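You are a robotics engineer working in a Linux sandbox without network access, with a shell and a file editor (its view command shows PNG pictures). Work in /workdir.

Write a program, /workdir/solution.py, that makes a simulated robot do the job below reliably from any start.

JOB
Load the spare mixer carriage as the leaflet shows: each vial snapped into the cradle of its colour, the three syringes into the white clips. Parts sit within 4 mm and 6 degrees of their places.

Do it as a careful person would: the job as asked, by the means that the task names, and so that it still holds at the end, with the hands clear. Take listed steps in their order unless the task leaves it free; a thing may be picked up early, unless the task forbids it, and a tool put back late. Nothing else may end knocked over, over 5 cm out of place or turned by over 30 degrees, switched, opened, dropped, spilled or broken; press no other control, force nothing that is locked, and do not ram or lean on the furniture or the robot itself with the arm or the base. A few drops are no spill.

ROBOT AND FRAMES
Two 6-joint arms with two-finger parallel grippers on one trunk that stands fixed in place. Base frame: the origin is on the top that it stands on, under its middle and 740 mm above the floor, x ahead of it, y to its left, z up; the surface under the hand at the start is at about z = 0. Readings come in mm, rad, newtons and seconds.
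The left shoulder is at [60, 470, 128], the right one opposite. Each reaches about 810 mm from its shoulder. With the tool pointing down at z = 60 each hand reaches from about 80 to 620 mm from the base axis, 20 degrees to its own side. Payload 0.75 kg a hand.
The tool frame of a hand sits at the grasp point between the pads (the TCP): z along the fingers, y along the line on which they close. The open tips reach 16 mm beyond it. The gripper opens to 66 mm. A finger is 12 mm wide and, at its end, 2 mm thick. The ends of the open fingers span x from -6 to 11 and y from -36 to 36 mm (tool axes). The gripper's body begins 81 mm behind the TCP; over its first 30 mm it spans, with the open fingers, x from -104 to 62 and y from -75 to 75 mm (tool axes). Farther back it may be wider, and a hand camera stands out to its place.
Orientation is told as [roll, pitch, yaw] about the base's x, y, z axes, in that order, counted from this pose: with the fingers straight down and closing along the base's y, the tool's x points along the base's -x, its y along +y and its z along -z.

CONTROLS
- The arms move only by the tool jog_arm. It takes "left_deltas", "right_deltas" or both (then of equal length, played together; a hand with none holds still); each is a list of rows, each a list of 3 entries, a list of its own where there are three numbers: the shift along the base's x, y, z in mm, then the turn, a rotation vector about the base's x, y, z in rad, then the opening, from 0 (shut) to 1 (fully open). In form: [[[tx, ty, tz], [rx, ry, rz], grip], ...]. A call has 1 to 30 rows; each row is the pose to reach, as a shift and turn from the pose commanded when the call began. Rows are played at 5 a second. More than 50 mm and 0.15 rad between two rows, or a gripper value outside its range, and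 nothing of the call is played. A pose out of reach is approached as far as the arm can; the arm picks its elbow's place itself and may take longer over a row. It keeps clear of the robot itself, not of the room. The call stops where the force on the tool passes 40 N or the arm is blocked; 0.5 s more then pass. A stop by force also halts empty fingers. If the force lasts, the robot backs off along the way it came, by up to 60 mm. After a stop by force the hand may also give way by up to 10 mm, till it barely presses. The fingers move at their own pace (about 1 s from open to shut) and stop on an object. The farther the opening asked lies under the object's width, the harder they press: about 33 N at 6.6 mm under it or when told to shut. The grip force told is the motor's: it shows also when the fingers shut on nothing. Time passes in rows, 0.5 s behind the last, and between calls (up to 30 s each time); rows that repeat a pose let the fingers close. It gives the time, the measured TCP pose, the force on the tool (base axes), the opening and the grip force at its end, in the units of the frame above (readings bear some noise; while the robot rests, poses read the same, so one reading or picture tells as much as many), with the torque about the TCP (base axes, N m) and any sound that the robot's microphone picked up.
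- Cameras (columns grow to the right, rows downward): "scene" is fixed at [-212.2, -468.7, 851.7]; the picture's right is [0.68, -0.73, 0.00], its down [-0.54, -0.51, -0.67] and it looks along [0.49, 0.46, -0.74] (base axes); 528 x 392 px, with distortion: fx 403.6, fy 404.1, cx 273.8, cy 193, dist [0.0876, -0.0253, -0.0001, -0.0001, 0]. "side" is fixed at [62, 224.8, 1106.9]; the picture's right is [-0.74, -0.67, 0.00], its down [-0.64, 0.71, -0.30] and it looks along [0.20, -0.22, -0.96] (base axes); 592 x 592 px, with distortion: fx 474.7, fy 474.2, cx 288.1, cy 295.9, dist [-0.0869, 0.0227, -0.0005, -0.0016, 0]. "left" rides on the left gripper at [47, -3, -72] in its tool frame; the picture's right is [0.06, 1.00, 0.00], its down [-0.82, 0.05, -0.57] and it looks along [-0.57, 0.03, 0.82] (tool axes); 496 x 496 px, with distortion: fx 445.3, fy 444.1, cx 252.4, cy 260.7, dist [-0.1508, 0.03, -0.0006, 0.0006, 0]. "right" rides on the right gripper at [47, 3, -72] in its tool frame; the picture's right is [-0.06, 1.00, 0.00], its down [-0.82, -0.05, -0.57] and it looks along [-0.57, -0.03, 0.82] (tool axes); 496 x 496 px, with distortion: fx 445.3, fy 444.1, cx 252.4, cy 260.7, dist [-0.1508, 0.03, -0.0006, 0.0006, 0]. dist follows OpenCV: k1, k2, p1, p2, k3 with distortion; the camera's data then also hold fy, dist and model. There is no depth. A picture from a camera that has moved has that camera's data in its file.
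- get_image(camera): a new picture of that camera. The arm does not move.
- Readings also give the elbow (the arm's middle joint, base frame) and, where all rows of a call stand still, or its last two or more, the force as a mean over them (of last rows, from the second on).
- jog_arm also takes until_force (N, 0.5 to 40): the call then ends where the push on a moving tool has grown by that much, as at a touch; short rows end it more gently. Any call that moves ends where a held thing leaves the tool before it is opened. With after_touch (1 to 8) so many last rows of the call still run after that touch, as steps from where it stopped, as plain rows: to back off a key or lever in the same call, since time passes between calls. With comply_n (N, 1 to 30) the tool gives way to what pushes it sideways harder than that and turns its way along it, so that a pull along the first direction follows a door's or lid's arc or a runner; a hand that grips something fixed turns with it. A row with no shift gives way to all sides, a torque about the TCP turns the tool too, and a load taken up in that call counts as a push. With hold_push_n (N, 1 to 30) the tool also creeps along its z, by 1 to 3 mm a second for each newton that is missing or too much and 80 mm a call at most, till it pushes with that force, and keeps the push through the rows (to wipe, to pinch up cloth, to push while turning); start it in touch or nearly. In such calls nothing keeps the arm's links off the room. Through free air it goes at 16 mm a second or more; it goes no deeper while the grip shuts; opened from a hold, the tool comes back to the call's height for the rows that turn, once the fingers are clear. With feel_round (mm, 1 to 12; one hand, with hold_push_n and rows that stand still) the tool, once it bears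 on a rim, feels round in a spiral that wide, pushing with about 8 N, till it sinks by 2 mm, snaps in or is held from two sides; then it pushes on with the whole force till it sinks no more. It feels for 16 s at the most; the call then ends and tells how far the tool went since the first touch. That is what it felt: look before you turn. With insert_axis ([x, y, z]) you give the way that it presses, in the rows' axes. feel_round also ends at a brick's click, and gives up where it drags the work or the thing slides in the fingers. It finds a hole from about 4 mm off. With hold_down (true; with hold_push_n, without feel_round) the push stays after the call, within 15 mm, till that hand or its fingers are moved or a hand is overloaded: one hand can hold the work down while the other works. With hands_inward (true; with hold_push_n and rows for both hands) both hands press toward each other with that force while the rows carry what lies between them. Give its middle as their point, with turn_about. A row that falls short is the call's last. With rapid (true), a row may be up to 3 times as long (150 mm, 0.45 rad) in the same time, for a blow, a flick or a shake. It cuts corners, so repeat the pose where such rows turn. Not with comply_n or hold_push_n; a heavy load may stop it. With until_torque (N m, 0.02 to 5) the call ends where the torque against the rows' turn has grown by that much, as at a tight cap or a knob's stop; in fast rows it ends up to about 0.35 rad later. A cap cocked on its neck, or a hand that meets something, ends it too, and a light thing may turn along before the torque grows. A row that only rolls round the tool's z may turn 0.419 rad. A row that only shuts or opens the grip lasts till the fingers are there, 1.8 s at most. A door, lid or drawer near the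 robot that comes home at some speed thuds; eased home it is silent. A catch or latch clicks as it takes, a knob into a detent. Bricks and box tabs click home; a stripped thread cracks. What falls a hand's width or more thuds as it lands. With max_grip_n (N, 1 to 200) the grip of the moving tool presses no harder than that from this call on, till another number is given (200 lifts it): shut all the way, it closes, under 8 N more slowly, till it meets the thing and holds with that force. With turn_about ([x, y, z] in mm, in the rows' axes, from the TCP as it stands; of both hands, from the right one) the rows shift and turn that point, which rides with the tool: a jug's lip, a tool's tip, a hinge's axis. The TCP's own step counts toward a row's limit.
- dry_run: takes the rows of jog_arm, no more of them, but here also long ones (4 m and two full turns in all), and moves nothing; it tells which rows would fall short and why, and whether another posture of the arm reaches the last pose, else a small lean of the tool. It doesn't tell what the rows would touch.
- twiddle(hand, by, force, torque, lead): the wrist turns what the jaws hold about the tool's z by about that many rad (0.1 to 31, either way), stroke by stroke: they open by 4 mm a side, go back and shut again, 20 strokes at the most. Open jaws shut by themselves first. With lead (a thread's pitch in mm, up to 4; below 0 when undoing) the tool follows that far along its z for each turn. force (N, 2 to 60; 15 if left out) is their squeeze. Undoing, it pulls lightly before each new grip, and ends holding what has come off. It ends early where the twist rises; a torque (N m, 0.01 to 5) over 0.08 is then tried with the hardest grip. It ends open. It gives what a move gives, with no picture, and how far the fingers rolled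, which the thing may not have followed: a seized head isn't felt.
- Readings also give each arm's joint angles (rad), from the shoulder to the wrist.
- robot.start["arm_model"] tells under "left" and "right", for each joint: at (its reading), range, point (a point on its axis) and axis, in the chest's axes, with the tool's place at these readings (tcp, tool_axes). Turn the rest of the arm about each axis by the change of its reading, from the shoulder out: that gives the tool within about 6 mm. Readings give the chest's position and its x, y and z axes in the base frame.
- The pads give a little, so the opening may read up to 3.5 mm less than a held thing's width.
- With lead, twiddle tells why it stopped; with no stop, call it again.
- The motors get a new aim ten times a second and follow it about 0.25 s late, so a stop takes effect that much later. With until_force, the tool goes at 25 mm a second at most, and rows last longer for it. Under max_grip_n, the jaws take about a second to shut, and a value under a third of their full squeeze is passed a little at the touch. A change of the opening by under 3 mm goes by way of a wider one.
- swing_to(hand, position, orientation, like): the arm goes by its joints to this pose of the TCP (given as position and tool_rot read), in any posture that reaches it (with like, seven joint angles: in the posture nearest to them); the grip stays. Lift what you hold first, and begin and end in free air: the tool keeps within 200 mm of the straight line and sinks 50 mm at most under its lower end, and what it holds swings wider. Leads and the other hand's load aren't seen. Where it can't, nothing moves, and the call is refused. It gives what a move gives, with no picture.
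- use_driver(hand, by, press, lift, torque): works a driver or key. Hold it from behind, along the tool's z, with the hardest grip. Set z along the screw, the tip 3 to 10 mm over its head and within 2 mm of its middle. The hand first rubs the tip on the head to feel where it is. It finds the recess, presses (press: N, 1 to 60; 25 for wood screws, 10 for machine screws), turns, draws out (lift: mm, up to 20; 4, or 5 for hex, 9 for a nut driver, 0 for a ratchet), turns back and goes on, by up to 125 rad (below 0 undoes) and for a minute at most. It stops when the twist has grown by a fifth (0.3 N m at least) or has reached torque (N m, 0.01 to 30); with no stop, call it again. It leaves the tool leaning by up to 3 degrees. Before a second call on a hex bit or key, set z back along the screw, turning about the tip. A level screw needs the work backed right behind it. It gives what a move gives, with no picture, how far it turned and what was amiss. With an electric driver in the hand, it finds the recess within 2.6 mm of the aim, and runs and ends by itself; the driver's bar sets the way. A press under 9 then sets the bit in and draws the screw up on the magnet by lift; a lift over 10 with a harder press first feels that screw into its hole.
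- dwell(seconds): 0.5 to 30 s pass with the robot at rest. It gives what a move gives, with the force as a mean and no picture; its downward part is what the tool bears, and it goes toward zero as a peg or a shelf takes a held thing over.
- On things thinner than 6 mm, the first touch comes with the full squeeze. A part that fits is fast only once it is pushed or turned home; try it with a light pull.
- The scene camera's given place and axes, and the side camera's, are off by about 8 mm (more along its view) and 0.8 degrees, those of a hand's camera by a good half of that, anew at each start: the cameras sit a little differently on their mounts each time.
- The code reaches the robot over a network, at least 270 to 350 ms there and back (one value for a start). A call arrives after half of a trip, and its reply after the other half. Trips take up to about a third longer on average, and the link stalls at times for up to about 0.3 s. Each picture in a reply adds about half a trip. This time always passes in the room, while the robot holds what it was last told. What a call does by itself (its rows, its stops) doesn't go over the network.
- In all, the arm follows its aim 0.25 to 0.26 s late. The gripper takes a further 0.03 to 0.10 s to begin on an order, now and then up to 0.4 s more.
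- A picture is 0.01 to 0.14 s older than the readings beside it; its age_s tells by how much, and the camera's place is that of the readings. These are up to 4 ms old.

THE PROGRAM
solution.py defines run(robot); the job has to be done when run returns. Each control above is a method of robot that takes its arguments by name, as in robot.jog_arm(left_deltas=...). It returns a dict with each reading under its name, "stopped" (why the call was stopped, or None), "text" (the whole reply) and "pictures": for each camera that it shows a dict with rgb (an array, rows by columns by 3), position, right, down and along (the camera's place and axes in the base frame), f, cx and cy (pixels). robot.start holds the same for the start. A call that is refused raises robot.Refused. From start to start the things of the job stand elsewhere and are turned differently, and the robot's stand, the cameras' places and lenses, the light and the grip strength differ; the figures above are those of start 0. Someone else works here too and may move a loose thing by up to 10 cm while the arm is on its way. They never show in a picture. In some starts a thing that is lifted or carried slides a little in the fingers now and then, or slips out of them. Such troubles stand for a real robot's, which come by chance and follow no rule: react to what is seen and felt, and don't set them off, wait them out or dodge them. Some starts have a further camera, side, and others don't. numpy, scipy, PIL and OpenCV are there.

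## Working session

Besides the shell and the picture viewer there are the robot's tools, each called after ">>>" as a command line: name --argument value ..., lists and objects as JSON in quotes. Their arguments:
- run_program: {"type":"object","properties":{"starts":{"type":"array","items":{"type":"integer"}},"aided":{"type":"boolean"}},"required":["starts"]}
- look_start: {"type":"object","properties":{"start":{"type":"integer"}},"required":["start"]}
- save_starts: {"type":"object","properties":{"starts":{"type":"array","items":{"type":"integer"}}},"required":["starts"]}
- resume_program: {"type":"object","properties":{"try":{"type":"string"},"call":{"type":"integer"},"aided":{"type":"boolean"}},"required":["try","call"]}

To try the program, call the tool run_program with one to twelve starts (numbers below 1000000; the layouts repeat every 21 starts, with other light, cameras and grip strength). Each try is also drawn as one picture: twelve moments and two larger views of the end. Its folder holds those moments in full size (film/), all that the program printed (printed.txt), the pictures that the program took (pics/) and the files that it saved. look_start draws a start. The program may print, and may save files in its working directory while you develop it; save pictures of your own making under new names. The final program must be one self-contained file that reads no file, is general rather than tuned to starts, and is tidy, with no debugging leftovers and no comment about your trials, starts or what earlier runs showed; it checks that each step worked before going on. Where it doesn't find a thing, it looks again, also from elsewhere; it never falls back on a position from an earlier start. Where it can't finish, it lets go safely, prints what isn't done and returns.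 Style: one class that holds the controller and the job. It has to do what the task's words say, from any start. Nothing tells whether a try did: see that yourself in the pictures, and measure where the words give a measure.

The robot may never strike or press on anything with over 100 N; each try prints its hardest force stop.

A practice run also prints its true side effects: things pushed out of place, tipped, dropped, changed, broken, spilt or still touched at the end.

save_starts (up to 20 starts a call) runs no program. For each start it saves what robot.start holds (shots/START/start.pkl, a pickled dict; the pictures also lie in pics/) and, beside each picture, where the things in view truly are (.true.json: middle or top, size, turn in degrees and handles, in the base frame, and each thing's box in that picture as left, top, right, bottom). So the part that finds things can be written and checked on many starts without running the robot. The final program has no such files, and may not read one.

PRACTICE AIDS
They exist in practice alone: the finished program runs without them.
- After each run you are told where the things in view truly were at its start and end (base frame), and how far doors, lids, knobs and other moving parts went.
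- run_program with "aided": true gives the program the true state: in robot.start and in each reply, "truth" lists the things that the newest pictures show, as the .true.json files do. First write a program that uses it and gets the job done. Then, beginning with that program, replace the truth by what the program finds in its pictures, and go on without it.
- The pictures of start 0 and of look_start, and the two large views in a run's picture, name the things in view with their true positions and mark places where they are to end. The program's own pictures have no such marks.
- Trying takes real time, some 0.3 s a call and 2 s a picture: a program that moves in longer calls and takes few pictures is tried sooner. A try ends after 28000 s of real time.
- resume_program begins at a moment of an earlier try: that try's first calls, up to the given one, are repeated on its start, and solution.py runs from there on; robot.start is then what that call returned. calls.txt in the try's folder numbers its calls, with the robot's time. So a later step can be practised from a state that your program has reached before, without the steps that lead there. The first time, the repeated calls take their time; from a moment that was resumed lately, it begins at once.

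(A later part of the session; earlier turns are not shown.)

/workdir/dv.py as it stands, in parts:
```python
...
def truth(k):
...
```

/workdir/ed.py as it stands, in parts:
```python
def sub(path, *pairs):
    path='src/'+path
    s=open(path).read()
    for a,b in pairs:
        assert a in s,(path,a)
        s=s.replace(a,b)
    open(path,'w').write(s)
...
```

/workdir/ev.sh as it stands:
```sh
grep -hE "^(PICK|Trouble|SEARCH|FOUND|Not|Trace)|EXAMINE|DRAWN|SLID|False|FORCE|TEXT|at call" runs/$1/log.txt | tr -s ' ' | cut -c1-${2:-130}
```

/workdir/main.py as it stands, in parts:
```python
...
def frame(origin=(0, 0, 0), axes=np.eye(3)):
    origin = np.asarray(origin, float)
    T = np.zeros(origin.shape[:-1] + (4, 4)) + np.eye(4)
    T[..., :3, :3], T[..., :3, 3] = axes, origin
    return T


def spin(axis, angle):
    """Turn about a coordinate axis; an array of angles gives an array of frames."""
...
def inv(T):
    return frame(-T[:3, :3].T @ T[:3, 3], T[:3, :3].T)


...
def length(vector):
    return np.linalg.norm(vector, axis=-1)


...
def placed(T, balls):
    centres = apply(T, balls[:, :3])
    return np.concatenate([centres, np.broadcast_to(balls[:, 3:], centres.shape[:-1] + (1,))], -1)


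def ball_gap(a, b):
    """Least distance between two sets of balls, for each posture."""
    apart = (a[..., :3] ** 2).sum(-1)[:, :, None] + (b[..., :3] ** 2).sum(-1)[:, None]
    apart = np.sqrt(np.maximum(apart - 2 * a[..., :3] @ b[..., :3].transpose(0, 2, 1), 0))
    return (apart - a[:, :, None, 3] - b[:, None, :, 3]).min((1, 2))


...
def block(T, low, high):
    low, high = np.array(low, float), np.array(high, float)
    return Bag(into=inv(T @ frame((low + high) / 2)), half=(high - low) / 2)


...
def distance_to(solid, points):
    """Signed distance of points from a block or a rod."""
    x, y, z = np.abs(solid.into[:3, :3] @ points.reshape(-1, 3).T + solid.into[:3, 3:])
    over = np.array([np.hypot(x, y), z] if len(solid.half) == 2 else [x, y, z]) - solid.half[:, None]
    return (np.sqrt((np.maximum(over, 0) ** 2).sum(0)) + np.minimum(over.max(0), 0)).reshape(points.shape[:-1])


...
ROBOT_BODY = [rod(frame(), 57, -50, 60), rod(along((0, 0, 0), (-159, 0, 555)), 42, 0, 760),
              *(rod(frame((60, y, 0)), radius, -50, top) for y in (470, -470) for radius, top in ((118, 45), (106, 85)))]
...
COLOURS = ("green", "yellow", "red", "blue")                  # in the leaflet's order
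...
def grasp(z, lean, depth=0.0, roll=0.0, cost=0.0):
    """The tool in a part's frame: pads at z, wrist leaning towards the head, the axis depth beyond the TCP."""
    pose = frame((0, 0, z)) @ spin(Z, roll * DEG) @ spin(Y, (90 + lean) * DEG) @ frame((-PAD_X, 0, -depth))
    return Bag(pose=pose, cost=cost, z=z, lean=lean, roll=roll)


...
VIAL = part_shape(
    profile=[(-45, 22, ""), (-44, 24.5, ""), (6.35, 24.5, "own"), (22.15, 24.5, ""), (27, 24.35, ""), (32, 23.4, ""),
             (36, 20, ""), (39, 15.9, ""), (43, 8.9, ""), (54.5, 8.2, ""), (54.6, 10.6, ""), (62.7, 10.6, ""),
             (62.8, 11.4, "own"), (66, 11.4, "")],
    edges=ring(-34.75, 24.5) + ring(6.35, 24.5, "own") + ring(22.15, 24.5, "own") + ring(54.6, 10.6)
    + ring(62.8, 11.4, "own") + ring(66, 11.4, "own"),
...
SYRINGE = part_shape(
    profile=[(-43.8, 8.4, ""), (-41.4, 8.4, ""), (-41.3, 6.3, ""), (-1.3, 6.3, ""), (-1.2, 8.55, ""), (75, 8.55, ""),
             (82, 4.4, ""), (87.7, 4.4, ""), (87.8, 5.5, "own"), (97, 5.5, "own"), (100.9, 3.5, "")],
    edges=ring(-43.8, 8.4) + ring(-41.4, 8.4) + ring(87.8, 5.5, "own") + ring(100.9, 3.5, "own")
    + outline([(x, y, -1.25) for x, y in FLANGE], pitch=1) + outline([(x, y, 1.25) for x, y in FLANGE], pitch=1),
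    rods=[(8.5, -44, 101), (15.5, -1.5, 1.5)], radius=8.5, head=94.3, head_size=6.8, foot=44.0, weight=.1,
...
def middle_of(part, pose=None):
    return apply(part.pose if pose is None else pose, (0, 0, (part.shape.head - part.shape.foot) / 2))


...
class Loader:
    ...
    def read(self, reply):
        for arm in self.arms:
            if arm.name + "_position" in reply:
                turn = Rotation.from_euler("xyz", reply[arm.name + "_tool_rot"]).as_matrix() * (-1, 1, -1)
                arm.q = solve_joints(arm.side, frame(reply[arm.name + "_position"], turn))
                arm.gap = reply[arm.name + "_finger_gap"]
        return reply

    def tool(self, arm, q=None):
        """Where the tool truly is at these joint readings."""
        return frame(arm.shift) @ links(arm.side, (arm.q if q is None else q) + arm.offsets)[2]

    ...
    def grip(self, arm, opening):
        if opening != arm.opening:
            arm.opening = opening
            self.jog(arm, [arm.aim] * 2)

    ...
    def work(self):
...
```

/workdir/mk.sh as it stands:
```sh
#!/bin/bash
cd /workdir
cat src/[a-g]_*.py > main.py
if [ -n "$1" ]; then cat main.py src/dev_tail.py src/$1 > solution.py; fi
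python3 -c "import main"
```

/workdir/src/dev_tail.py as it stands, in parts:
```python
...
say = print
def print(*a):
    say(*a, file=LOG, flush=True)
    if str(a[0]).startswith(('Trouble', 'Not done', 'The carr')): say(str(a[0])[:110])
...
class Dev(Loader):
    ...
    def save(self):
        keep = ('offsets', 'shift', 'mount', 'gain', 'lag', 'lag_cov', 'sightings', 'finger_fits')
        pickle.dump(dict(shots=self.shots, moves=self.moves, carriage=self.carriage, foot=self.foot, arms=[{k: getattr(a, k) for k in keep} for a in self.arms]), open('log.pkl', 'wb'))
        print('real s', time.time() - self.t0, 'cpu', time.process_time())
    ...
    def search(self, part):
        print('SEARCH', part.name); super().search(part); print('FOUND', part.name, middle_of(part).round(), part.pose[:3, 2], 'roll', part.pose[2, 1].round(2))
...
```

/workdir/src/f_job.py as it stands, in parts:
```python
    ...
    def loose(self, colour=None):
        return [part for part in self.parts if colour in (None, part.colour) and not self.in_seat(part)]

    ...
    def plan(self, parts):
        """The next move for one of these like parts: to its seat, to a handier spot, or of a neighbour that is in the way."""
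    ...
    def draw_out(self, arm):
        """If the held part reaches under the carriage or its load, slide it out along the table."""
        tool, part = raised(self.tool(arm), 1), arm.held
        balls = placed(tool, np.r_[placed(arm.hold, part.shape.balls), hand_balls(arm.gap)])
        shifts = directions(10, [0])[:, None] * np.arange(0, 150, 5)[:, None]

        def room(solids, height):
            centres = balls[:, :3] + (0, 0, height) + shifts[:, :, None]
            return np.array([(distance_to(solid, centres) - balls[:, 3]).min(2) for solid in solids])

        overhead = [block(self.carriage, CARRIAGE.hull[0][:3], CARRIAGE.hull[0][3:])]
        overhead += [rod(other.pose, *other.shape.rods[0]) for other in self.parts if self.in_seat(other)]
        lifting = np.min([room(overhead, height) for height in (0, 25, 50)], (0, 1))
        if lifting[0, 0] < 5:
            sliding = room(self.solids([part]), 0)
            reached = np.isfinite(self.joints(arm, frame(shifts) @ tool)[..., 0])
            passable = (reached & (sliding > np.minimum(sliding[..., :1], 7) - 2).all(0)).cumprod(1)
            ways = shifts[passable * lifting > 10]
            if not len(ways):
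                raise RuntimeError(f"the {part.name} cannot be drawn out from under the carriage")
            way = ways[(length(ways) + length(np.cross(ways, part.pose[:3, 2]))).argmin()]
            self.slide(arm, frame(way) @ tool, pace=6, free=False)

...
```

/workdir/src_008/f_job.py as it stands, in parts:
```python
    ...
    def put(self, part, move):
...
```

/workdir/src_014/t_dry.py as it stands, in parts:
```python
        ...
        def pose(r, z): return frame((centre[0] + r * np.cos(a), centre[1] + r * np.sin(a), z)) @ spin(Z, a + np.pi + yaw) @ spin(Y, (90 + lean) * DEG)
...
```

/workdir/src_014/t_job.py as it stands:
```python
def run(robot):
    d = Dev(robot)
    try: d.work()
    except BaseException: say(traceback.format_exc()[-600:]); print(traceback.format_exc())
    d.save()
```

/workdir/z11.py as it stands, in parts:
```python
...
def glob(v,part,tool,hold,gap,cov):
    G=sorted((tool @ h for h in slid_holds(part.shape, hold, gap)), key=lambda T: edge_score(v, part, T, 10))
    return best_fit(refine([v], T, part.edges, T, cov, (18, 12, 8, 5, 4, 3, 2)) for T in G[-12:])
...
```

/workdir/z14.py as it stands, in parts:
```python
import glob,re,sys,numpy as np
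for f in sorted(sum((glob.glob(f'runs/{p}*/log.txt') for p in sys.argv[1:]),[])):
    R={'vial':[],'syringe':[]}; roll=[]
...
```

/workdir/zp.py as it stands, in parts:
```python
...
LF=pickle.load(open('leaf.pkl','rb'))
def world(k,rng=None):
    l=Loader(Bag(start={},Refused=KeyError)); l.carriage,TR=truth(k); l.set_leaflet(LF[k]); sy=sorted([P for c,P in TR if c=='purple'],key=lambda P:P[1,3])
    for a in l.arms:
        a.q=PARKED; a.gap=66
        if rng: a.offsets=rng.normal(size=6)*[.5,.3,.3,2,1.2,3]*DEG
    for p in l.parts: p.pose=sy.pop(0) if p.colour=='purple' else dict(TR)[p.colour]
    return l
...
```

```bash
cd /workdir; cp -r src src_016; for s in 21 22; do echo == $s; ./ev.sh 016_start$s 120 | grep -v "click" ; done; for s in 33 23 24 26 27 30; do echo == $s; ./ev.sh 016_start$s 120 | grep -v "click" | grep -vE "PICK.* (55|8)\.\] (left|right) seat"; done
```

```text
== 21
PICK green vial [312. 471. 55.] left seat 0 28 0.0 open 66.0 room 40 73 score -2 call 72 shot 32
PICK yellow vial [368. 74. 55.] left seat -2 45 0.0 open 66.0 room 12 77 score -18 call 105 shot 40
 hold True sh 0.55 pt 0.90 su 106 [-0. -0.2 -4.6 -0.1 -0.3 -0. ] SLID seat 50.1
PICK red vial [341. 375. 55.] left seat 0 28 0.0 open 66.0 room 42 67 score -2 call 137 shot 48
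PICK blue vial [414. 231. 55.] left seat 0 28 0.0 open 66.0 room 40 59 score -2 call 170 shot 55
 at call 179 shot 57 [array([406., 208., 185.])]
Trouble: the left arm was stopped in row 9 (left hand): the held thing left the tool; the commanded pose is now the meas
SEARCH blue vial
 EXAMINE [393. 228. 59.] True sh 0.51 pt 0.57 su 467
FOUND blue vial [393. 227. 53.] [0. 0. 1.] roll -0.0
PICK blue vial [393. 227. 55.] left seat 0 28 0.0 open 66.0 room 27 59 score -4 call 189 shot 61
PICK syringe [ 266. -331. 8.] right seat 28 0 0 open 40.0 room 18 54 score -6 call 225 shot 69
 hold True sh 0.47 pt 0.59 su 125 [ 0.6 0.2 0.7 0.2 -0.5 11. ] SLID seat 52.1
PICK syringe [ 275. -402. 8.] right seat 28 0 0 open 40.0 room 22 55 score -10 call 259 shot 77
PICK syringe [ 277. -275. 8.] right seat 28 0 -10 open 28.0 room 8 59 score -30 call 288 shot 84
== 22
PICK green vial [219. 177. 55.] left seat 0 28 0.0 open 66.0 room 43 69 score -2 call 75 shot 33
PICK yellow vial [244. -58. 55.] left seat 0 35 0.0 open 66.0 room 11 63 score -12 call 113 shot 42
 DRAWN [-12. -6. 0.]
 hold True sh 0.59 pt 0.63 su 89 [ 24.9 -0.3 -51.4 -0.2 -16.9 -0. ] SLID seat 58.0
 at call 126 shot 45 [array([330., 6., 131.])]
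Trouble: the yellow vial has slid too far in the fingers
PICK yellow vial [138. 100. 55.] left seat 0 28 0.0 open 66.0 room 42 64 score -3 call 142 shot 50
 hold True sh 0.62 pt 0.67 su 154 [ 1.9 -0.3 0.9 -0.2 18. 0. ] SLID seat 13.3
PICK red vial [378. 209. 55.] left seat 0 35 0.0 open 66.0 room 45 56 score -5 call 186 shot 61
 hold True sh 0.79 pt 0.95 su 149 [ 1.2 -0. -30.5 -0. -8.3 -0. ] SLID seat 53.7
 at call 198 shot 64 [array([324., -77., 126.])]
Trouble: the red vial has slid too far in the fingers
PICK red vial [ 137. -141. 55.] right seat 0 28 0.0 open 66.0 room 49 64 score -2 call 216 shot 69
 hold True sh 0.76 pt 0.85 su 98 [ 1. -0.1 -53.8 -0.2 0.9 0. ] SLID seat 70.9
 at call 227 shot 72 [array([331., -76., 126.])]
Trouble: the red vial has slid too far in the fingers
PICK red vial [ 139. -142. 55.] right seat 0 28 0.0 open 66.0 room 50 64 score -2 call 243 shot 77
PICK blue vial [435. -37. 55.] right seat 0 35 0.0 open 66.0 room 14 74 score -11 call 272 shot 84
PICK syringe [ 247. -561. 8.] right seat 28 0 0 open 40.0 room 24 51 score -3 call 307 shot 93
PICK syringe [ 294. -467. 8.] right seat 28 0 0 open 40.0 room 28 51 score -10 call 344 shot 101
PICK syringe [ 269. -366. 8.] right [ 165. -220.] 66 0 0 open 40.0 room 17 70 score -20 call 377 shot 108
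 hold True sh 0.46 pt 0.65 su 53 [ 5.6 -1.4 1.9 -0.9 -2.2 -0. ] SLID seat 222.8
 hold True sh 0.53 pt 0.60 su 60 [-4.7 1.1 -2.8 0.4 1.1 0. ] SLID seat 221.5
PICK syringe [ 136. -219. 8.] right seat 28 0 0 open 40.0 room 68 50 score -1 call 397 shot 113
== 33
 DRAWN [-14. 42. 0.]
 hold True sh 0.57 pt 0.73 su 139 [ 6.9 -0. -2.2 -0. -0.7 -0. ] SLID seat 42.1
 hold True sh 0.43 pt 0.59 su 112 [ 2.6 -0. -1.8 -0.2 -0.9 14.4] SLID seat 49.5
PICK syringe [ 249. -280. 8.] right [ 365. -380.] 94 0 0 open 40.0 room 44 33 score -19 call 278 shot 82
 hold True sh 0.50 pt 0.75 su 34 [ 5.5 -0.7 1. -0.4 -2. -0. ] SLID seat 162.2
 hold True sh 0.53 pt 0.75 su 35 [-4.2 0.9 -1.1 0.4 1.4 0. ] SLID seat 168.0
== 23
PICK green vial [184. 421. 55.] left [260. 340.] 59 90 0.0 open 66.0 room 25 63 score -27 call 74 shot 33
PICK syringe [ 309. -267. 8.] right [ 165. -220.] 94 20 0 open 40.0 room 17 69 score -26 call 289 shot 87
 hold False sh 0.22 pt 0.23 su 62 [0. 0. 0. 0. 0. 0.] seat 197.8
 hold False sh 0.30 pt 0.17 su 55 [0. 0. 0. 0. 0. 0.] seat 202.2
== 24
 hold True sh 0.59 pt 0.65 su 138 [ 0.5 0.1 -0.1 -0.5 18.8 0.1] SLID seat 14.6
PICK blue vial [336. 363. 55.] left [260. 260.] 24 90 0.0 open 66.0 room 68 67 score -20 call 194 shot 60
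== 26
PICK green vial [249. 124. 55.] left [300. 380.] 24 90 0.0 open 66.0 room 17 70 score -22 call 75 shot 34
 DRAWN [-16. -6. 0.]
 DRAWN [10. 1. 1.]
== 27
PICK green vial [220. 426. 55.] left [300. 420.] 24 90 0.0 open 66.0 room 41 70 score -27 call 76 shot 34
== 30
```

```bash
cd /workdir; cat > src/t_drop.py <<'E'
class Drop(Dev):
    def __init__(self, robot):
        self.rng = np.random.default_rng(int(abs(robot.start['left_position'][0]) * 1000 + robot.start['right_position'][2] * 10) + SEED)
        self.todo = set(self.rng.choice(4, 2, replace=False).tolist() + [4 + int(self.rng.integers(3))]); self.armed = False
        super().__init__(robot)
    def go(self, arm, goal):
        k = [i for i, p in enumerate(self.parts) if p is arm.held]
        if k and k[0] in self.todo:
            self.todo.discard(k[0]); self.armed = True
        super().go(arm, goal)
    def jog(self, arm, aims):
        if self.armed and arm.held:
            self.armed = False
            n = int(len(aims) * self.rng.uniform(.3, .8))
            super().jog(arm, aims[:n]); self.grip(arm, min(66., arm.gap + 14)); self.grip(arm, 0.0)
            P = self.tool(arm) @ arm.hold
            print('TEXT DROP', arm.held.name, P[:3, 3].round(), P[:3, 2])
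            raise RuntimeError('injected drop')
        super().jog(arm, aims)
SEED = 0
def run(robot):
    d = Drop(robot)
    try: d.work()
    except BaseException: say(traceback.format_exc()[-600:]); print(traceback.format_exc())
    d.save()
E
./mk.sh t_drop.py
```

```text
(no output)
```

>>> run_program --starts '[0,1,3,5,7,10]'

```text
start 0: the program ran to its end; ended at 983 s after 418 calls; force stops 0; side effects: none; picture: runs/017_start0/film.png
truly, at the start (base frame, mm): green-capped vial middle [318.0, 468.0, 55.0], turned 74.0 degrees; yellow-capped vial middle [371.0, 70.0, 55.0], turned -135.0 degrees; red-capped vial middle [346.0, 373.0, 55.0], turned 31.0 degrees; blue-capped vial middle [419.0, 227.0, 55.0], turned -56.0 degrees; diluent syringe middle [274.0, -279.0, 9.0], turned -88.0 degrees; diluent syringe middle [263.0, -334.0, 9.0], turned -90.0 degrees; diluent syringe middle [272.0, -406.0, 9.0], turned -80.0 degrees; blue cradle right clip middle [316.0, -75.0, 82.0], turned to -0.0 degrees (shut 0.0, open 14.0); blue cradle left clip middle [316.0, -21.0, 82.0], turned to -0.0 degrees (shut 0.0, open 14.0); red cradle right clip middle [316.0, 2.0, 82.0], turned to -0.0 degrees (shut 0.0, open 14.0); carriage first clip left jaw middle [253.0, -104.0, 68.0], turned to -0.0 degrees (shut 0.0, open 14.0); carriage first clip right jaw middle [253.0, -124.0, 68.0], turned to -0.0 degrees (shut 0.0, open 14.0); carriage second clip left jaw middle [253.0, -154.0, 68.0], turned to -0.0 degrees (shut 0.0, open 14.0); carriage second clip right jaw middle [253.0, -174.0, 68.0], turned to -0.0 degrees (shut 0.0, open 14.0); red cradle left clip middle [316.0, 56.0, 82.0], turned to -0.0 degrees (shut 0.0, open 14.0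); green cradle left clip middle [316.0, 210.0, 82.0], turned to -0.0 degrees (shut 0.0, open 14.0)
truly, at the end (base frame, mm): green-capped vial middle [277.0, 183.0, 74.0], turned -90.0 degrees; yellow-capped vial middle [277.0, 106.0, 74.0], turned -90.0 degrees; red-capped vial middle [277.0, 29.0, 74.0], turned -90.0 degrees; blue-capped vial middle [276.0, -48.0, 75.0], turned -91.0 degrees; diluent syringe middle [284.0, -214.0, 71.0], turned -90.0 degrees; diluent syringe middle [285.0, -114.0, 71.0], turned -90.0 degrees; diluent syringe middle [285.0, -164.0, 71.0], turned -90.0 degrees; carriage third clip right jaw middle [253.0, -224.0, 68.0], turned to -0.0 degrees (shut 0.0, open 14.0); green cradle left clip middle [316.0, 210.0, 82.0], turned to -0.0 degrees (shut 0.0, open 14.0); carriage third clip left jaw middle [253.0, -204.0, 68.0], turned to -0.0 degrees (shut 0.0, open 14.0)
truly, parts that move: blue cradle right clip turns from 0 (shut) to 14 (open) degrees: -0 at the start, -0 to 3.5 on the way, -0 at the end; blue cradle left clip turns from 0 (shut) to 14 (open) degrees: -0 at the start, -0 to 7.4 on the way, -0 at the end; red cradle right clip turns from 0 (shut) to 14 (open) degrees: -0 at the start, -0 to 3.3 on the way, -0 at the end; carriage first clip left jaw turns from 0 (shut) to 14 (open) degrees: -0 at the start, -0 to 3.4 on the way, -0 at the end; carriage first clip right jaw turns from 0 (shut) to 14 (open) degrees: -0 at the start, -0 to -0 on the way, -0 at the end; carriage second clip left jaw turns from 0 (shut) to 14 (open) degrees: -0 at the start, -0 to 0.2 on the way, -0 at the end; carriage second clip right jaw turns from 0 (shut) to 14 (open) degrees: -0 at the start, -0 to 1 on the way, -0 at the end;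 red cradle left clip turns from 0 (shut) to 14 (open) degrees: -0 at the start, -0 to 4.7 on the way, -0 at the end
Trouble: injected drop
Trouble: injected drop
Trouble: injected drop
The carriage is loaded.

start 1: the program ran to its end; ended at 1011 s after 428 calls; force stops 0; side effects: none; picture: runs/017_start1/film.png
truly, at the start (base frame, mm): green-capped vial middle [219.0, 178.0, 55.0], turned -176.0 degrees; yellow-capped vial middle [244.0, -58.0, 55.0], turned 8.0 degrees; red-capped vial middle [378.0, 211.0, 55.0], turned -95.0 degrees; blue-capped vial middle [435.0, -34.0, 55.0], turned 37.0 degrees; diluent syringe middle [266.0, -365.0, 9.0], turned -89.0 degrees; diluent syringe middle [292.0, -467.0, 9.0], turned -84.0 degrees; diluent syringe middle [245.0, -560.0, 9.0], turned -83.0 degrees; yellow cradle left clip middle [366.0, 33.0, 82.0], turned to -0.0 degrees (shut 0.0, open 14.0); yellow cradle right clip middle [366.0, -21.0, 82.0], turned to -0.0 degrees (shut 0.0, open 14.0); green cradle right clip middle [366.0, 56.0, 82.0], turned to -0.0 degrees (shut 0.0, open 14.0); red cradle left clip middle [366.0, -44.0, 82.0], turned to -0.0 degrees (shut 0.0, open 14.0); red cradle right clip middle [366.0, -98.0, 82.0], turned to -0.0 degrees (shut 0.0, open 14.0); blue cradle left clip middle [366.0, -121.0, 82.0], turned to -0.0 degrees (shut 0.0, open 14.0); carriage third clip left jaw middle [303.0, -304.0, 68.0], turned to -0.0 degrees (shut 0.0, open 14.0); carriage third clip right jaw middle [303.0, -324.0, 68.0], turned to -0.0 degrees (shut 0.0, open 14.0); carriage second clip right jaw middle [303.0, -274.0, 68.0], turned to -0.0 degrees (shut 0.0, open 14.0)
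truly, at the end (base frame, mm): green-capped vial middle [327.0, 83.0, 75.0], turned 90.0 degrees; yellow-capped vial middle [326.0, 6.0, 74.0], turned -90.0 degrees; red-capped vial middle [324.0, -71.0, 74.0], turned -90.0 degrees; blue-capped vial middle [327.0, -148.0, 74.0], turned 90.0 degrees; diluent syringe middle [335.0, -314.0, 71.0], turned -90.0 degrees; diluent syringe middle [335.0, -264.0, 71.0], turned -90.0 degrees; diluent syringe middle [334.0, -214.0, 71.0], turned -90.0 degrees; carriage third clip right jaw middle [303.0, -324.0, 68.0], turned to -0.0 degrees (shut 0.0, open 14.0); carriage second clip right jaw middle [303.0, -274.0, 68.0], turned to -0.0 degrees (shut 0.0, open 14.0); carriage first clip right jaw middle [303.0, -224.0, 68.0], turned to -0.0 degrees (shut 0.0, open 14.0)
truly, parts that move: yellow cradle left clip turns from 0 (shut) to 14 (open) degrees: -0 at the start, -0 to 5 on the way, -0 at the end; yellow cradle right clip turns from 0 (shut) to 14 (open) degrees: -0 at the start, -0 to 4.2 on the way, -0 at the end; green cradle right clip turns from 0 (shut) to 14 (open) degrees: -0 at the start, -0 to 5.3 on the way, -0 at the end; red cradle left clip turns from 0 (shut) to 14 (open) degrees: -0 at the start, -0 to 5.3 on the way, -0 at the end; red cradle right clip turns from 0 (shut) to 14 (open) degrees: -0 at the start, -0 to 4.1 on the way, -0 at the end; blue cradle left clip turns from 0 (shut) to 14 (open) degrees: -0 at the start, -0 to 4.8 on the way, -0 at the end; carriage third clip left jaw turns from 0 (shut) to 14 (open) degrees: -0 at the start, -0 to 1.3 on the way, -0 at the end; carriage third clip right jaw turns from 0 (shut) to 14 (open) degrees: -0 at the start, -0 to 1.3 on the way, -0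 at the end
Trouble: injected drop
Trouble: injected drop
Trouble: the blue vial cannot be drawn out from under the carriage
Trouble: injected drop
The carriage is loaded.

start 3: the program ran to its end; ended at 1117 s after 467 calls; force stops 0; side effects: none; picture: runs/017_start3/film.png
truly, at the start (base frame, mm): green-capped vial middle [430.0, 258.0, 55.0], turned 92.0 degrees; yellow-capped vial middle [266.0, 116.0, 55.0], turned 46.0 degrees; red-capped vial middle [582.0, 339.0, 55.0], turned -37.0 degrees; blue-capped vial middle [335.0, 365.0, 55.0], turned 108.0 degrees; diluent syringe middle [500.0, -369.0, 9.0], turned -95.0 degrees; diluent syringe middle [397.0, -439.0, 9.0], turned -99.0 degrees; diluent syringe middle [418.0, -566.0, 9.0], turned -113.0 degrees; green cradle left clip middle [416.0, 110.0, 82.0], turned to -0.0 degrees (shut 0.0, open 14.0); green cradle right clip middle [416.0, 56.0, 82.0], turned to -0.0 degrees (shut 0.0, open 14.0); yellow cradle left clip middle [416.0, 33.0, 82.0], turned to -0.0 degrees (shut 0.0, open 14.0); carriage second clip right jaw middle [353.0, -274.0, 68.0], turned to -0.0 degrees (shut 0.0, open 14.0); carriage second clip left jaw middle [353.0, -254.0, 68.0], turned to -0.0 degrees (shut 0.0, open 14.0); carriage third clip left jaw middle [353.0, -304.0, 68.0], turned to -0.0 degrees (shut 0.0, open 14.0); carriage first clip right jaw middle [353.0, -224.0, 68.0], turned to -0.0 degrees (shut 0.0, open 14.0); carriage third clip right jaw middle [353.0, -324.0, 68.0], turned to -0.0 degrees (shut 0.0, open 14.0); carriage first clip left jaw middle [353.0, -204.0, 68.0], turned to -0.0 degrees (shut 0.0, open 14.0)
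truly, at the end (base frame, mm): green-capped vial middle [377.0, 83.0, 74.0], turned -90.0 degrees; yellow-capped vial middle [376.0, 6.0, 75.0], turned -90.0 degrees; red-capped vial middle [377.0, -71.0, 74.0], turned -90.0 degrees; blue-capped vial middle [377.0, -148.0, 75.0], turned -90.0 degrees; diluent syringe middle [385.0, -214.0, 71.0], turned 90.0 degrees; diluent syringe middle [384.0, -264.0, 71.0], turned -90.0 degrees; diluent syringe middle [385.0, -314.0, 71.0], turned -90.0 degrees
truly, parts that move: green cradle left clip turns from 0 (shut) to 14 (open) degrees: -0 at the start, -0 to 5.9 on the way, -0 at the end; green cradle right clip turns from 0 (shut) to 14 (open) degrees: -0 at the start, -0 to 3.6 on the way, -0 at the end; yellow cradle left clip turns from 0 (shut) to 14 (open) degrees: -0 at the start, -0 to 3.5 on the way, -0 at the end; carriage second clip right jaw turns from 0 (shut) to 14 (open) degrees: -0 at the start, -0 to 1.9 on the way, -0 at the end; carriage second clip left jaw turns from 0 (shut) to 14 (open) degrees: -0 at the start, -0 to 0.5 on the way, -0 at the end; carriage third clip left jaw turns from 0 (shut) to 14 (open) degrees: -0 at the start, -0 to 1 on the way, -0 at the end; carriage first clip right jaw turns from 0 (shut) to 14 (open) degrees: -0 at the start, -0 to 0.5 on the way, -0 at the end; carriage third clip right jaw turns from 0 (shut) to 14 (open) degrees: -0 at the start, -0 to 2.2 on the way, -0 at the end
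Trouble: injected drop
Trouble: injected drop
Trouble: injected drop
The carriage is loaded.

start 5: the program ran to its end; ended at 992 s after 430 calls; force stops 0; side effects: none; picture: runs/017_start5/film.png
truly, at the start (base frame, mm): green-capped vial middle [245.0, 122.0, 55.0], turned -140.0 degrees; yellow-capped vial middle [151.0, 170.0, 55.0], turned 140.0 degrees; red-capped vial middle [551.0, 349.0, 55.0], turned 156.0 degrees; blue-capped vial middle [410.0, 252.0, 55.0], turned -113.0 degrees; diluent syringe middle [242.0, -280.0, 9.0], turned -94.0 degrees; diluent syringe middle [454.0, -288.0, 9.0], turned -95.0 degrees; diluent syringe middle [476.0, -444.0, 9.0], turned -112.0 degrees; red cradle left clip middle [366.0, 56.0, 82.0], turned to -0.0 degrees (shut 0.0, open 14.0); yellow cradle right clip middle [366.0, 79.0, 82.0], turned to -0.0 degrees (shut 0.0, open 14.0); red cradle right clip middle [366.0, 2.0, 82.0], turned to -0.0 degrees (shut 0.0, open 14.0); yellow cradle left clip middle [366.0, 133.0, 82.0], turned to -0.0 degrees (shut 0.0, open 14.0); blue cradle left clip middle [366.0, -21.0, 82.0], turned to -0.0 degrees (shut 0.0, open 14.0); green cradle right clip middle [366.0, 156.0, 82.0], turned to -0.0 degrees (shut 0.0, open 14.0); blue cradle right clip middle [366.0, -75.0, 82.0], turned to -0.0 degrees (shut 0.0, open 14.0); green cradle left clip middle [366.0, 210.0, 82.0], turned to -0.0 degrees (shut 0.0, open 14.0); carriage third clip left jaw middle [303.0, -204.0, 68.0], turned to -0.0 degrees (shut 0.0, open 14.0)
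truly, at the end (base frame, mm): green-capped vial middle [327.0, 183.0, 75.0], turned 90.0 degrees; yellow-capped vial middle [326.0, 106.0, 74.0], turned -90.0 degrees; red-capped vial middle [327.0, 29.0, 75.0], turned 90.0 degrees; blue-capped vial middle [327.0, -48.0, 74.0], turned 90.0 degrees; diluent syringe middle [336.0, -214.0, 71.0], turned -90.0 degrees; diluent syringe middle [334.0, -164.0, 71.0], turned -90.0 degrees; diluent syringe middle [334.0, -114.0, 71.0], turned -90.0 degrees; carriage third clip left jaw middle [303.0, -204.0, 68.0], turned to -0.0 degrees (shut 0.0, open 14.0); green cradle left clip middle [366.0, 210.0, 82.0], turned to -0.0 degrees (shut 0.0, open 14.0)
truly, parts that move: red cradle left clip turns from 0 (shut) to 14 (open) degrees: -0 at the start, -0 to 7 on the way, -0 at the end; yellow cradle right clip turns from 0 (shut) to 14 (open) degrees: -0 at the start, -0 to 4.4 on the way, -0 at the end; red cradle right clip turns from 0 (shut) to 14 (open) degrees: -0 at the start, -0 to 3.4 on the way, -0 at the end; yellow cradle left clip turns from 0 (shut) to 14 (open) degrees: -0 at the start, -0 to 5.2 on the way, -0 at the end; blue cradle left clip turns from 0 (shut) to 14 (open) degrees: -0 at the start, -0 to 4.2 on the way, -0 at the end; green cradle right clip turns from 0 (shut) to 14 (open) degrees: -0 at the start, -0 to 4.7 on the way, -0 at the end; blue cradle right clip turns from 0 (shut) to 14 (open) degrees: -0 at the start, -0 to 3.6 on the way, -0 at the end; green cradle left clip turns from 0 (shut) to 14 (open) degrees: -0 at the start, -0 to 5.9 on the way, -0 at the end
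Trouble: injected drop
Trouble: the left arm was stopped in row 9 (left hand): the held thing left the tool; the commanded pose is no
Trouble: injected drop
The carriage is loaded.

start 7: the program ran to its end; ended at 458 s after 205 calls; force stops 0; side effects: load vial green on the floor; picture: runs/017_start7/film.png
truly, at the start (base frame, mm): green-capped vial middle [161.0, 176.0, 55.0], turned -44.0 degrees; yellow-capped vial middle [336.0, 368.0, 55.0], turned -97.0 degrees; red-capped vial middle [476.0, 146.0, 55.0], turned 17.0 degrees; blue-capped vial middle [302.0, 442.0, 55.0], turned -108.0 degrees; diluent syringe middle [260.0, -278.0, 9.0], turned -75.0 degrees; diluent syringe middle [436.0, -313.0, 9.0], turned -112.0 degrees; diluent syringe middle [285.0, -410.0, 9.0], turned -77.0 degrees; carriage third clip right jaw middle [303.0, -224.0, 68.0], turned to -0.0 degrees (shut 0.0, open 14.0); carriage third clip left jaw middle [303.0, -204.0, 68.0], turned to -0.0 degrees (shut 0.0, open 14.0); carriage second clip right jaw middle [303.0, -174.0, 68.0], turned to -0.0 degrees (shut 0.0, open 14.0); carriage second clip left jaw middle [303.0, -154.0, 68.0], turned to -0.0 degrees (shut 0.0, open 14.0); carriage first clip right jaw middle [303.0, -124.0, 68.0], turned to -0.0 degrees (shut 0.0, open 14.0); carriage first clip left jaw middle [303.0, -104.0, 68.0], turned to -0.0 degrees (shut 0.0, open 14.0); blue cradle right clip middle [366.0, -75.0, 82.0], turned to -0.0 degrees (shut 0.0, open 14.0); blue cradle left clip middle [366.0, -21.0, 82.0], turned to -0.0 degrees (shut 0.0, open 14.0); red cradle right clip middle [366.0, 2.0, 82.0], turned to -0.0 degrees (shut 0.0, open 14.0)
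truly, at the end (base frame, mm): green-capped vial middle [-720.0, -232.0, -715.0], turned -116.0 degrees; yellow-capped vial middle [336.0, 368.0, 55.0], turned -97.0 degrees; red-capped vial middle [476.0, 146.0, 55.0], turned 17.0 degrees; blue-capped vial middle [302.0, 442.0, 55.0], turned -108.0 degrees; diluent syringe middle [260.0, -278.0, 9.0], turned -75.0 degrees; diluent syringe middle [436.0, -313.0, 9.0], turned -112.0 degrees; diluent syringe middle [285.0, -410.0, 9.0], turned -77.0 degrees; green cradle left clip middle [366.0, 210.0, 82.0], turned to -0.0 degrees (shut 0.0, open 14.0)
truly, parts that move: carriage third clip right jaw turns from 0 (shut) to 14 (open) degrees: -0 at the start, -0 to -0 on the way, -0 at the end; carriage third clip left jaw turns from 0 (shut) to 14 (open) degrees: -0 at the start, -0 to -0 on the way, -0 at the end; carriage second clip right jaw turns from 0 (shut) to 14 (open) degrees: -0 at the start, -0 to -0 on the way, -0 at the end; carriage second clip left jaw turns from 0 (shut) to 14 (open) degrees: -0 at the start, -0 to -0 on the way, -0 at the end; carriage first clip right jaw turns from 0 (shut) to 14 (open) degrees: -0 at the start, -0 to -0 on the way, -0 at the end; carriage first clip left jaw turns from 0 (shut) to 14 (open) degrees: -0 at the start, -0 to -0 on the way, -0 at the end; blue cradle right clip turns from 0 (shut) to 14 (open) degrees: -0 at the start, -0 to -0 on the way, -0 at the end; blue cradle left clip turns from 0 (shut) to 14 (open) degrees: -0 at the start, -0 to -0 on the way, -0 at the end
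Trouble: injected drop
uper().search(part); print('FOUND', part.name, middle_of(part).round(), part.pose[:3, 2], 'roll', part.pose[2, 1].round(2))
                                                                                ~~~~~~~~~^^^^^^
  File "solution.py", line 690, in middle_of
    return apply(part.pose if pose is None else pose, (0, 0, (part.shape.head - part.shape.foot) / 2))
  File "solution.py", line 50, in apply
    if T.ndim == 2:
       ^^^^^^
AttributeError: 'NoneType' object has no attribute 'ndim'

uper().search(part); print('FOUND', part.name, middle_of(part).round(), part.pose[:3, 2], 'roll', part.pose[2, 1].round(2))
                                                                                ~~~~~~~~~^^^^^^
  File "solution.py", line 690, in middle_of
    return apply(part.pose if pose is None else pose, (0, 0, (part.shape.head - part.shape.foot) / 2))
  File "solution.py", line 50, in apply
    if T.ndim == 2:
       ^^^^^^
AttributeError: 'NoneType' object has no attribute 'ndim'

)
    ~~~~~~~~~~~^^^^^^
  File "solution.py", line 1660, in search
    print('SEARCH', part.name); super().search(part); print('FOUND', part.name, middle_of(part).round(), part.pose[:3, 2], 'roll', part.pose[2, 1].round(2))
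                                                                                ~~~~~~~~~^^^^^^
  File "solution.py", line 690, in middle_of
    return apply(part.pose if pose is None else pose, (0, 0, (part.shape.head - part.shape.foot) / 2))
  File "solution.py", line 50, in apply
    if T.ndim == 2:
       ^^^^^^
AttributeError: 'NoneType' object has no attribute 'ndim'

start 10: the program ran to its end; ended at 483 s after 215 calls; force stops 0; side effects: load vial red was dropped, not set down; load vial green was dropped, not set down; picture: runs/017_start10/film.png
truly, at the start (base frame, mm): green-capped vial middle [292.0, 203.0, 55.0], turned 154.0 degrees; yellow-capped vial middle [281.0, 324.0, 55.0], turned -72.0 degrees; red-capped vial middle [627.0, 311.0, 55.0], turned -136.0 degrees; blue-capped vial middle [375.0, 221.0, 55.0], turned 29.0 degrees; diluent syringe middle [313.0, -337.0, 9.0], turned -101.0 degrees; diluent syringe middle [449.0, -407.0, 9.0], turned -82.0 degrees; diluent syringe middle [387.0, -503.0, 9.0], turned -92.0 degrees; yellow cradle left clip middle [416.0, 83.0, 82.0], turned to -0.0 degrees (shut 0.0, open 14.0); yellow cradle right clip middle [416.0, 29.0, 82.0], turned to -0.0 degrees (shut 0.0, open 14.0); green cradle right clip middle [416.0, 106.0, 82.0], turned to -0.0 degrees (shut 0.0, open 14.0); red cradle left clip middle [416.0, 6.0, 82.0], turned to -0.0 degrees (shut 0.0, open 14.0); carriage first clip right jaw middle [353.0, -174.0, 68.0], turned to -0.0 degrees (shut 0.0, open 14.0); carriage second clip left jaw middle [353.0, -204.0, 68.0], turned to -0.0 degrees (shut 0.0, open 14.0); carriage first clip left jaw middle [353.0, -154.0, 68.0], turned to -0.0 degrees (shut 0.0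, open 14.0); carriage second clip right jaw middle [353.0, -224.0, 68.0], turned to -0.0 degrees (shut 0.0, open 14.0); carriage third clip left jaw middle [353.0, -254.0, 68.0], turned to -0.0 degrees (shut 0.0, open 14.0)
truly, at the end (base frame, mm): green-capped vial middle [377.0, 133.0, 74.0], turned 90.0 degrees; yellow-capped vial middle [377.0, 56.0, 74.0], turned 90.0 degrees; red-capped vial middle [813.0, 262.0, 25.0], turned -157.0 degrees; blue-capped vial middle [388.0, 224.0, 55.0], turned 27.0 degrees; diluent syringe middle [313.0, -337.0, 9.0], turned -101.0 degrees; diluent syringe middle [449.0, -407.0, 9.0], turned -82.0 degrees; diluent syringe middle [387.0, -503.0, 9.0], turned -92.0 degrees; carriage third clip right jaw middle [353.0, -274.0, 68.0], turned to -0.0 degrees (shut 0.0, open 14.0); carriage third clip left jaw middle [353.0, -254.0, 68.0], turned to -0.0 degrees (shut 0.0, open 14.0); carriage second clip right jaw middle [353.0, -224.0, 68.0], turned to -0.0 degrees (shut 0.0, open 14.0); carriage second clip left jaw middle [353.0, -204.0, 68.0], turned to -0.0 degrees (shut 0.0, open 14.0)
truly, parts that move: yellow cradle left clip turns from 0 (shut) to 14 (open) degrees: -0 at the start, -0 to 5.5 on the way, -0 at the end; yellow cradle right clip turns from 0 (shut) to 14 (open) degrees: -0 at the start, -0 to 3.8 on the way, -0 at the end; green cradle right clip turns from 0 (shut) to 14 (open) degrees: -0 at the start, -0 to 3.2 on the way, -0 at the end; red cradle left clip turns from 0 (shut) to 14 (open) degrees: -0 at the start, -0 to -0 on the way, -0 at the end; carriage first clip right jaw turns from 0 (shut) to 14 (open) degrees: -0 at the start, -0 to -0 on the way, -0 at the end; carriage second clip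 left jaw turns from 0 (shut) to 14 (open) degrees: -0 at the start, -0 to -0 on the way, -0 at the end; carriage first clip left jaw turns from 0 (shut) to 14 (open) degrees: -0 at the start, -0 to -0 on the way, -0 at the end; carriage second clip right jaw turns from 0 (shut) to 14 (open) degrees: -0 at the start, -0 to -0 on the way, -0 at the end
Trouble: injected drop
Trouble: injected drop
Trouble: no way to get hold of the red vial
Trouble: no way to get hold of the red vial
Trouble: no way to get hold of the red vial
Trouble: no way to get hold of the red vial
Trouble: no way to get hold of the red vial
Trouble: no way to get hold of the red vial
Trouble: no way to get hold of the red vial
Trouble: no way to get hold of the red vial
Trouble: no way to get hold of the red vial
Trouble: giving up
Not done, not in place: red vial, blue vial, syringe, syringe, syringe.
```

```bash
cd /workdir; for s in 0 1 3 5 7 10; do echo == $s; ./ev.sh 017_start$s 110 | grep -vE "click|injected|at call|SEARCH|Traceb|no way" | grep -vE "PICK.* (55|8)\.\] (left|right) seat" | grep -v "hold True"; done
```

```text
== 0
 TEXT heard: thud
TEXT DROP red vial [341. 308. 209.] [-0.19 -0.41 0.89]
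 EXAMINE [350. 338. 59.] True sh 0.54 pt 0.66 su 497
FOUND red vial [349. 338. 53.] [ 0.01 -0. 1. ] roll 0.0
TEXT DROP blue vial [352. 70. 135.] [-0.78 -0.32 0.54]
 EXAMINE [360. 79. 59.] True sh 0.48 pt 0.49 su 358
FOUND blue vial [360. 78. 53.] [ 0. -0.01 1. ] roll 0.01
 DRAWN [10. 2. 1.]
TEXT DROP syringe [ 313. -110. 149.] [-1. 0. -0.]
 EXAMINE [ 212. -108. 87.] True sh 0.41 pt 0.65 su 400
FOUND syringe [ 280. -113. 78.] [-0.99 0.08 0.09] roll 0.55
PICK syringe [ 280. -113. 78.] right seat 28 0 -10 open 30.0 room 33 60 score -13 call 278 shot 85
PICK syringe [ 286. -161. 68.] right seat 28 0 0 open 30.0 room 58 55 score -2 call 383 shot 114
== 1
 DRAWN [-9. -7. -0.]
TEXT DROP yellow vial [261. -46. 195.] [-0.06 -0.62 0.78]
 EXAMINE [181. 112. 43.] True sh 0.49 pt 0.61 su 461
FOUND yellow vial [190. 117. 21.] [-0.69 0.73 -0. ] roll -0.0
PICK yellow vial [190. 117. 24.] left seat 0 28 0.0 open 66.0 room 35 63 score -6 call 145 shot 54
 TEXT heard: thud
TEXT DROP blue vial [376. -73. 173.] [-0.57 0.26 0.78]
 EXAMINE [ 426. -186. 54.] True sh 0.57 pt 0.77 su 521
FOUND blue vial [ 436. -173. 24.] [ 0.74 -0.67 0.01] roll 0.0
PICK blue vial [ 436. -173. 24.] right seat 0 35 0.0 open 66.0 room 9 74 score -16 call 241 shot 78
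Trouble: the blue vial cannot be drawn out from under the carriage
PICK syringe [ 268. -367. 8.] right [ 165. -220.] 66 0 0 open 40.0 room 17 70 score -20 call 364 shot 109
 TEXT heard: thud
TEXT DROP syringe [ 218. -248. 163.] [-1. -0.01 0. ]
 EXAMINE [ 134. -236. 6.] True sh 0.48 pt 0.47 su 550
FOUND syringe [ 202. -247. 7.] [-0.99 0.17 -0.01] roll -0.01
 DRAWN [-24. 4. 1.]
== 3
TEXT DROP green vial [388. 125. 142.] [-0.94 -0.2 0.27]
 EXAMINE [439. 71. 61.] False sh 0.12 pt 0.05 su 111
 EXAMINE [327. 81. 39.] False sh 0.11 pt 0.12 su 83
 EXAMINE [340. 71. 25.] False sh 0.12 pt 0.13 su 89
 EXAMINE [320. 87. 67.] False sh 0.12 pt 0.13 su 70
 EXAMINE [428. 81. 82.] False sh 0.13 pt 0.06 su 116
 EXAMINE [521. 361. -7.] True sh 0.48 pt 0.71 su 456
FOUND green vial [512. 368. 26.] [-0.52 0.85 0. ] roll 0.01
PICK green vial [512. 368. 24.] left seat 4 20 0.0 open 66.0 room 29 17 score -11 call 153 shot 69
PICK blue vial [335. 363. 55.] left [260. 260.] 24 90 0.0 open 66.0 room 69 67 score -20 call 249 shot 92
 TEXT heard: thud
TEXT DROP blue vial [264. 256. 146.] [ 0. -0.01 1. ]
 EXAMINE [264. 256. 59.] True sh 0.51 pt 0.63 su 471
FOUND blue vial [264. 256. 54.] [-0.01 -0. 1. ] roll 0.0
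 TEXT heard: thud
TEXT DROP syringe [ 510. -340. 160.] [-1. 0.08 -0. ]
 EXAMINE [ 428. -377. 8.] True sh 0.57 pt 0.49 su 680
FOUND syringe [ 480. -332. 9.] [-0.76 -0.65 -0. ] roll 0.01
PICK syringe [ 480. -332. 8.] right [ 205. -260.] -25 0 0 open 40.0 room 20 43 score -22 call 336 shot 115
== 5
PICK green vial [249. 123. 55.] left [300. 380.] 24 90 0.0 open 66.0 room 17 70 score -22 call 75 shot 34
 DRAWN [-13. 5. 0.]
 TEXT heard: thud
TEXT DROP red vial [378. 80. 144.] [-0.94 -0.24 0.25]
 EXAMINE [460. 134. 59.] True sh 0.43 pt 0.46 su 396
FOUND red vial [461. 134. 52.] [-0. -0. 1.] roll 0.0
PICK red vial [461. 134. 55.] left [140. 140.] 24 90 0.0 open 66.0 room 40 67 score -14 call 185 shot 65
 DRAWN [ 9. 1. -0.]
Trouble: the left arm was stopped in row 9 (left hand): the held thing left the tool; the commanded pose is no
 EXAMINE [453. 228. 58.] True sh 0.43 pt 0.46 su 395
FOUND blue vial [454. 227. 51.] [ 0.01 -0.01 1. ] roll 0.01
TEXT DROP syringe [ 366. -164. 146.] [-1. 0. 0.01]
 EXAMINE [ 276. -162. 89.] True sh 0.42 pt 0.59 su 500
FOUND syringe [ 343. -163. 75.] [-0.98 0.01 0.2 ] roll 0.42
PICK syringe [ 343. -163. 75.] right seat 28 0 0 open 30.0 room 23 49 score -5 call 352 shot 109
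== 7
 TEXT heard: thud
TEXT DROP green vial [233. 177. 170.] [-0.25 -0.93 0.26]
 EXAMINE [395. 169. 50.] False sh 0.11 pt 0.11 su 87
== 10
 DRAWN [-7. 6. 0.]
 TEXT heard: thud
TEXT DROP green vial [303. 199. 197.] [-0.05 -0.64 0.77]
 EXAMINE [203. 199. 40.] True sh 0.53 pt 0.73 su 513
FOUND green vial [208. 198. 25.] [-0.91 -0.4 -0. ] roll 0.0
PICK green vial [208. 198. 24.] left seat 0 28 0.0 open 66.0 room 76 24 score -4 call 96 shot 40
 TEXT heard: thud
TEXT DROP red vial [550. 155. 184.] [ 0.33 -0.86 0.39]
 EXAMINE [841. 241. 11.] True sh 0.45 pt 0.53 su 440
FOUND red vial [810. 265. 22.] [ 0.4 -0.91 -0. ] roll 0.0
Trouble: giving up
Not done, not in place: red vial, blue vial, syringe, syringe, syringe.
```

```bash
cd /workdir; cat > z15.py <<'E'
from dv import *
import re,sys
for f in sorted(sum((glob.glob(f'runs/{p}*/log.txt') for p in sys.argv[1:]),[])):
    k=int(f.split('start')[1].split('/')[0]); car,TR=truth(k)
    if car is None: continue
    P=[(m[1],np.array(m[2].split(),float)) for m in (re.match(r'PICK (\w+).*?\[(.*?)\]',l) for l in open(f)) if m]
    done='is loaded' in open(f).read(); out=[]
    for c,T in TR:
        mid=T[:2,3]+(25*T[:2,2] if c=='purple' else 0)
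        d=[length(p[:2]-mid) for n,p in P if n==c.replace('purple','syringe')]
        if d and min(d)>14 and (done or c!='purple'): out.append((c,round(min(d))))
    slips=[l.strip()[:60] for l in open(f) if 'Trouble' in l and 'left the tool' in l]
    if out or slips: print(f[5:-8],out,len(slips))
E
python3 z15.py 009 01
```

```text
011_start4 [] 1
013_start7 [] 1
015_start33 [] 1
016_start21 [] 1
016_start33 [('purple', 15), ('purple', 16)] 0
017_start5 [] 1
```

```bash
cd /workdir; cat > e1.py <<'E'
from ed import *
sub('f_job.py',
('''            ways = shifts[passable * lifting > 10]
''','''            ways = shifts[passable * lifting > np.clip((passable * lifting).max() - 1, 0, 10)]
'''))
sub('dev_tail.py',("super().search(part); print('FOUND'","super().search(part); part.pose is not None and print('FOUND'"))
E
python3 e1.py; ./mk.sh t_job.py; cat > zr.py <<'E'
# planner on synthetic layouts
from zp import *
W=[world(k) for k in range(20)]
def gaps(l,p):
    b=placed(p.pose,p.shape.balls); b[:,2]=20
    g=lambda s:(distance_to(s,b[:,:3])-b[:,3]).min()
    m=middle_of(p)
    return np.array([g(block(l.carriage,(-96,-423,0),(20,51,50))),min(g(block(l.foot,(0,-210,0),(200,210,50))),200),
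       min([ball_gap(b[None]*(1,1,0,1),placed(o.pose,o.shape.balls)[None]*(1,1,0,1))[0] for o in l.parts if o is not p and o.pose is not None]+[200]),
       min(map(g,ROBOT_BODY[2:])),g(ROBOT_BODY[0]),-length(np.abs(m[:2])-(60,470))])
for k,l in enumerate(W): l.foot=LF[k]
LO={s:np.min([gaps(l,p) for l in W for p in l.parts if (p.shape is VIAL)==s],0) for s in (True,False)}
def synth(seed):
    rng=np.random.default_rng(seed); k=rng.integers(20); l=world(k,rng); l.foot=LF[k]
    for p in l.parts: p.pose=None
    for p in l.parts:
        while True:
            w=W[rng.integers(20)]; o=w.parts[rng.integers(4) if p.shape is VIAL else rng.integers(4,7)]
            p.pose=frame((*rng.normal(0,35,2),0))@l.carriage@inv(w.carriage)@o.pose
            if p.shape is SYRINGE: p.pose=p.pose@spin(X,rng.normal(0,.15))
            if (gaps(l,p)>LO[p.shape is VIAL]-(1,8,8,8,8,15)).all(): break
    return l
if __name__=='__main__':
  if sys.argv[1]=='0': print(LO)
  for seed in range(int(sys.argv[1]),int(sys.argv[2])):
    l=synth(seed); out=[]; t=time.time(); n=0
    for c in (*COLOURS,'purple'):
        for i in range(9):
            if not l.loose(c): break
            try: m=l.plan(l.loose(c))
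            except RuntimeError as e: out.append(c[0]+' FAIL %s %s'%(middle_of(l.loose(c)[0]).round()[:2],gaps(l,l.loose(c)[0]).round())); break
            p=m.part; n+=1
            if m.score<-36 or p.colour!=c: out.append('%s%s%s%d/%d/%d r%.0f,%.0f s%.0f'%(p.colour[0],m.arm.name[0].upper(),'' if m.seating else '*',m.grasp.z,m.grasp.lean,m.grasp.roll,m.take.room,m.put.room,m.score))
            p.pose=m.put.pose
    if out or n>10: print(seed,n,' | '.join(out),round(time.time()-t),flush=True)
E
export OMP_NUM_THREADS=1 OPENBLAS_NUM_THREADS=1; (timeout 560 python3 zr.py 0 70 > o1.txt 2>&1 &  timeout 560 python3 zr.py 70 140 > o2.txt 2>&1; wait); cat o1.txt o2.txt | cut -c1-200
```

```text
{True: array([  -1.46,   34.17,   28.52,   -5.53,   22.54, -634.42]), False: array([ -28.79,   41.51,   23.62,   -8.76,  160.62, -581.01])}
29 9 pR*-25/0/0 r7,37 s-39 3
42 9 pR*-25/0/0 r13,17 s-37 9
55 10 pR*-25/0/0 r14,51 s-41 4
77 8 pR*-25/-25/0 r19,30 s-47 2
91 8 pR*94/20/0 r8,23 s-39 2
96 11 pR*-25/0/-14 r6,27 s-56 9
98 8 pR*94/20/0 r5,23 s-47 4
104 4 p FAIL [ 440. -364.] [ 159.  200.   32.  199.  455. -395.] 1
134 4 p FAIL [ 447. -531.] [ 226.  200.   37.  196.  587. -392.] 1
139 8 pR*94/20/0 r11,52 s-42 2
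```

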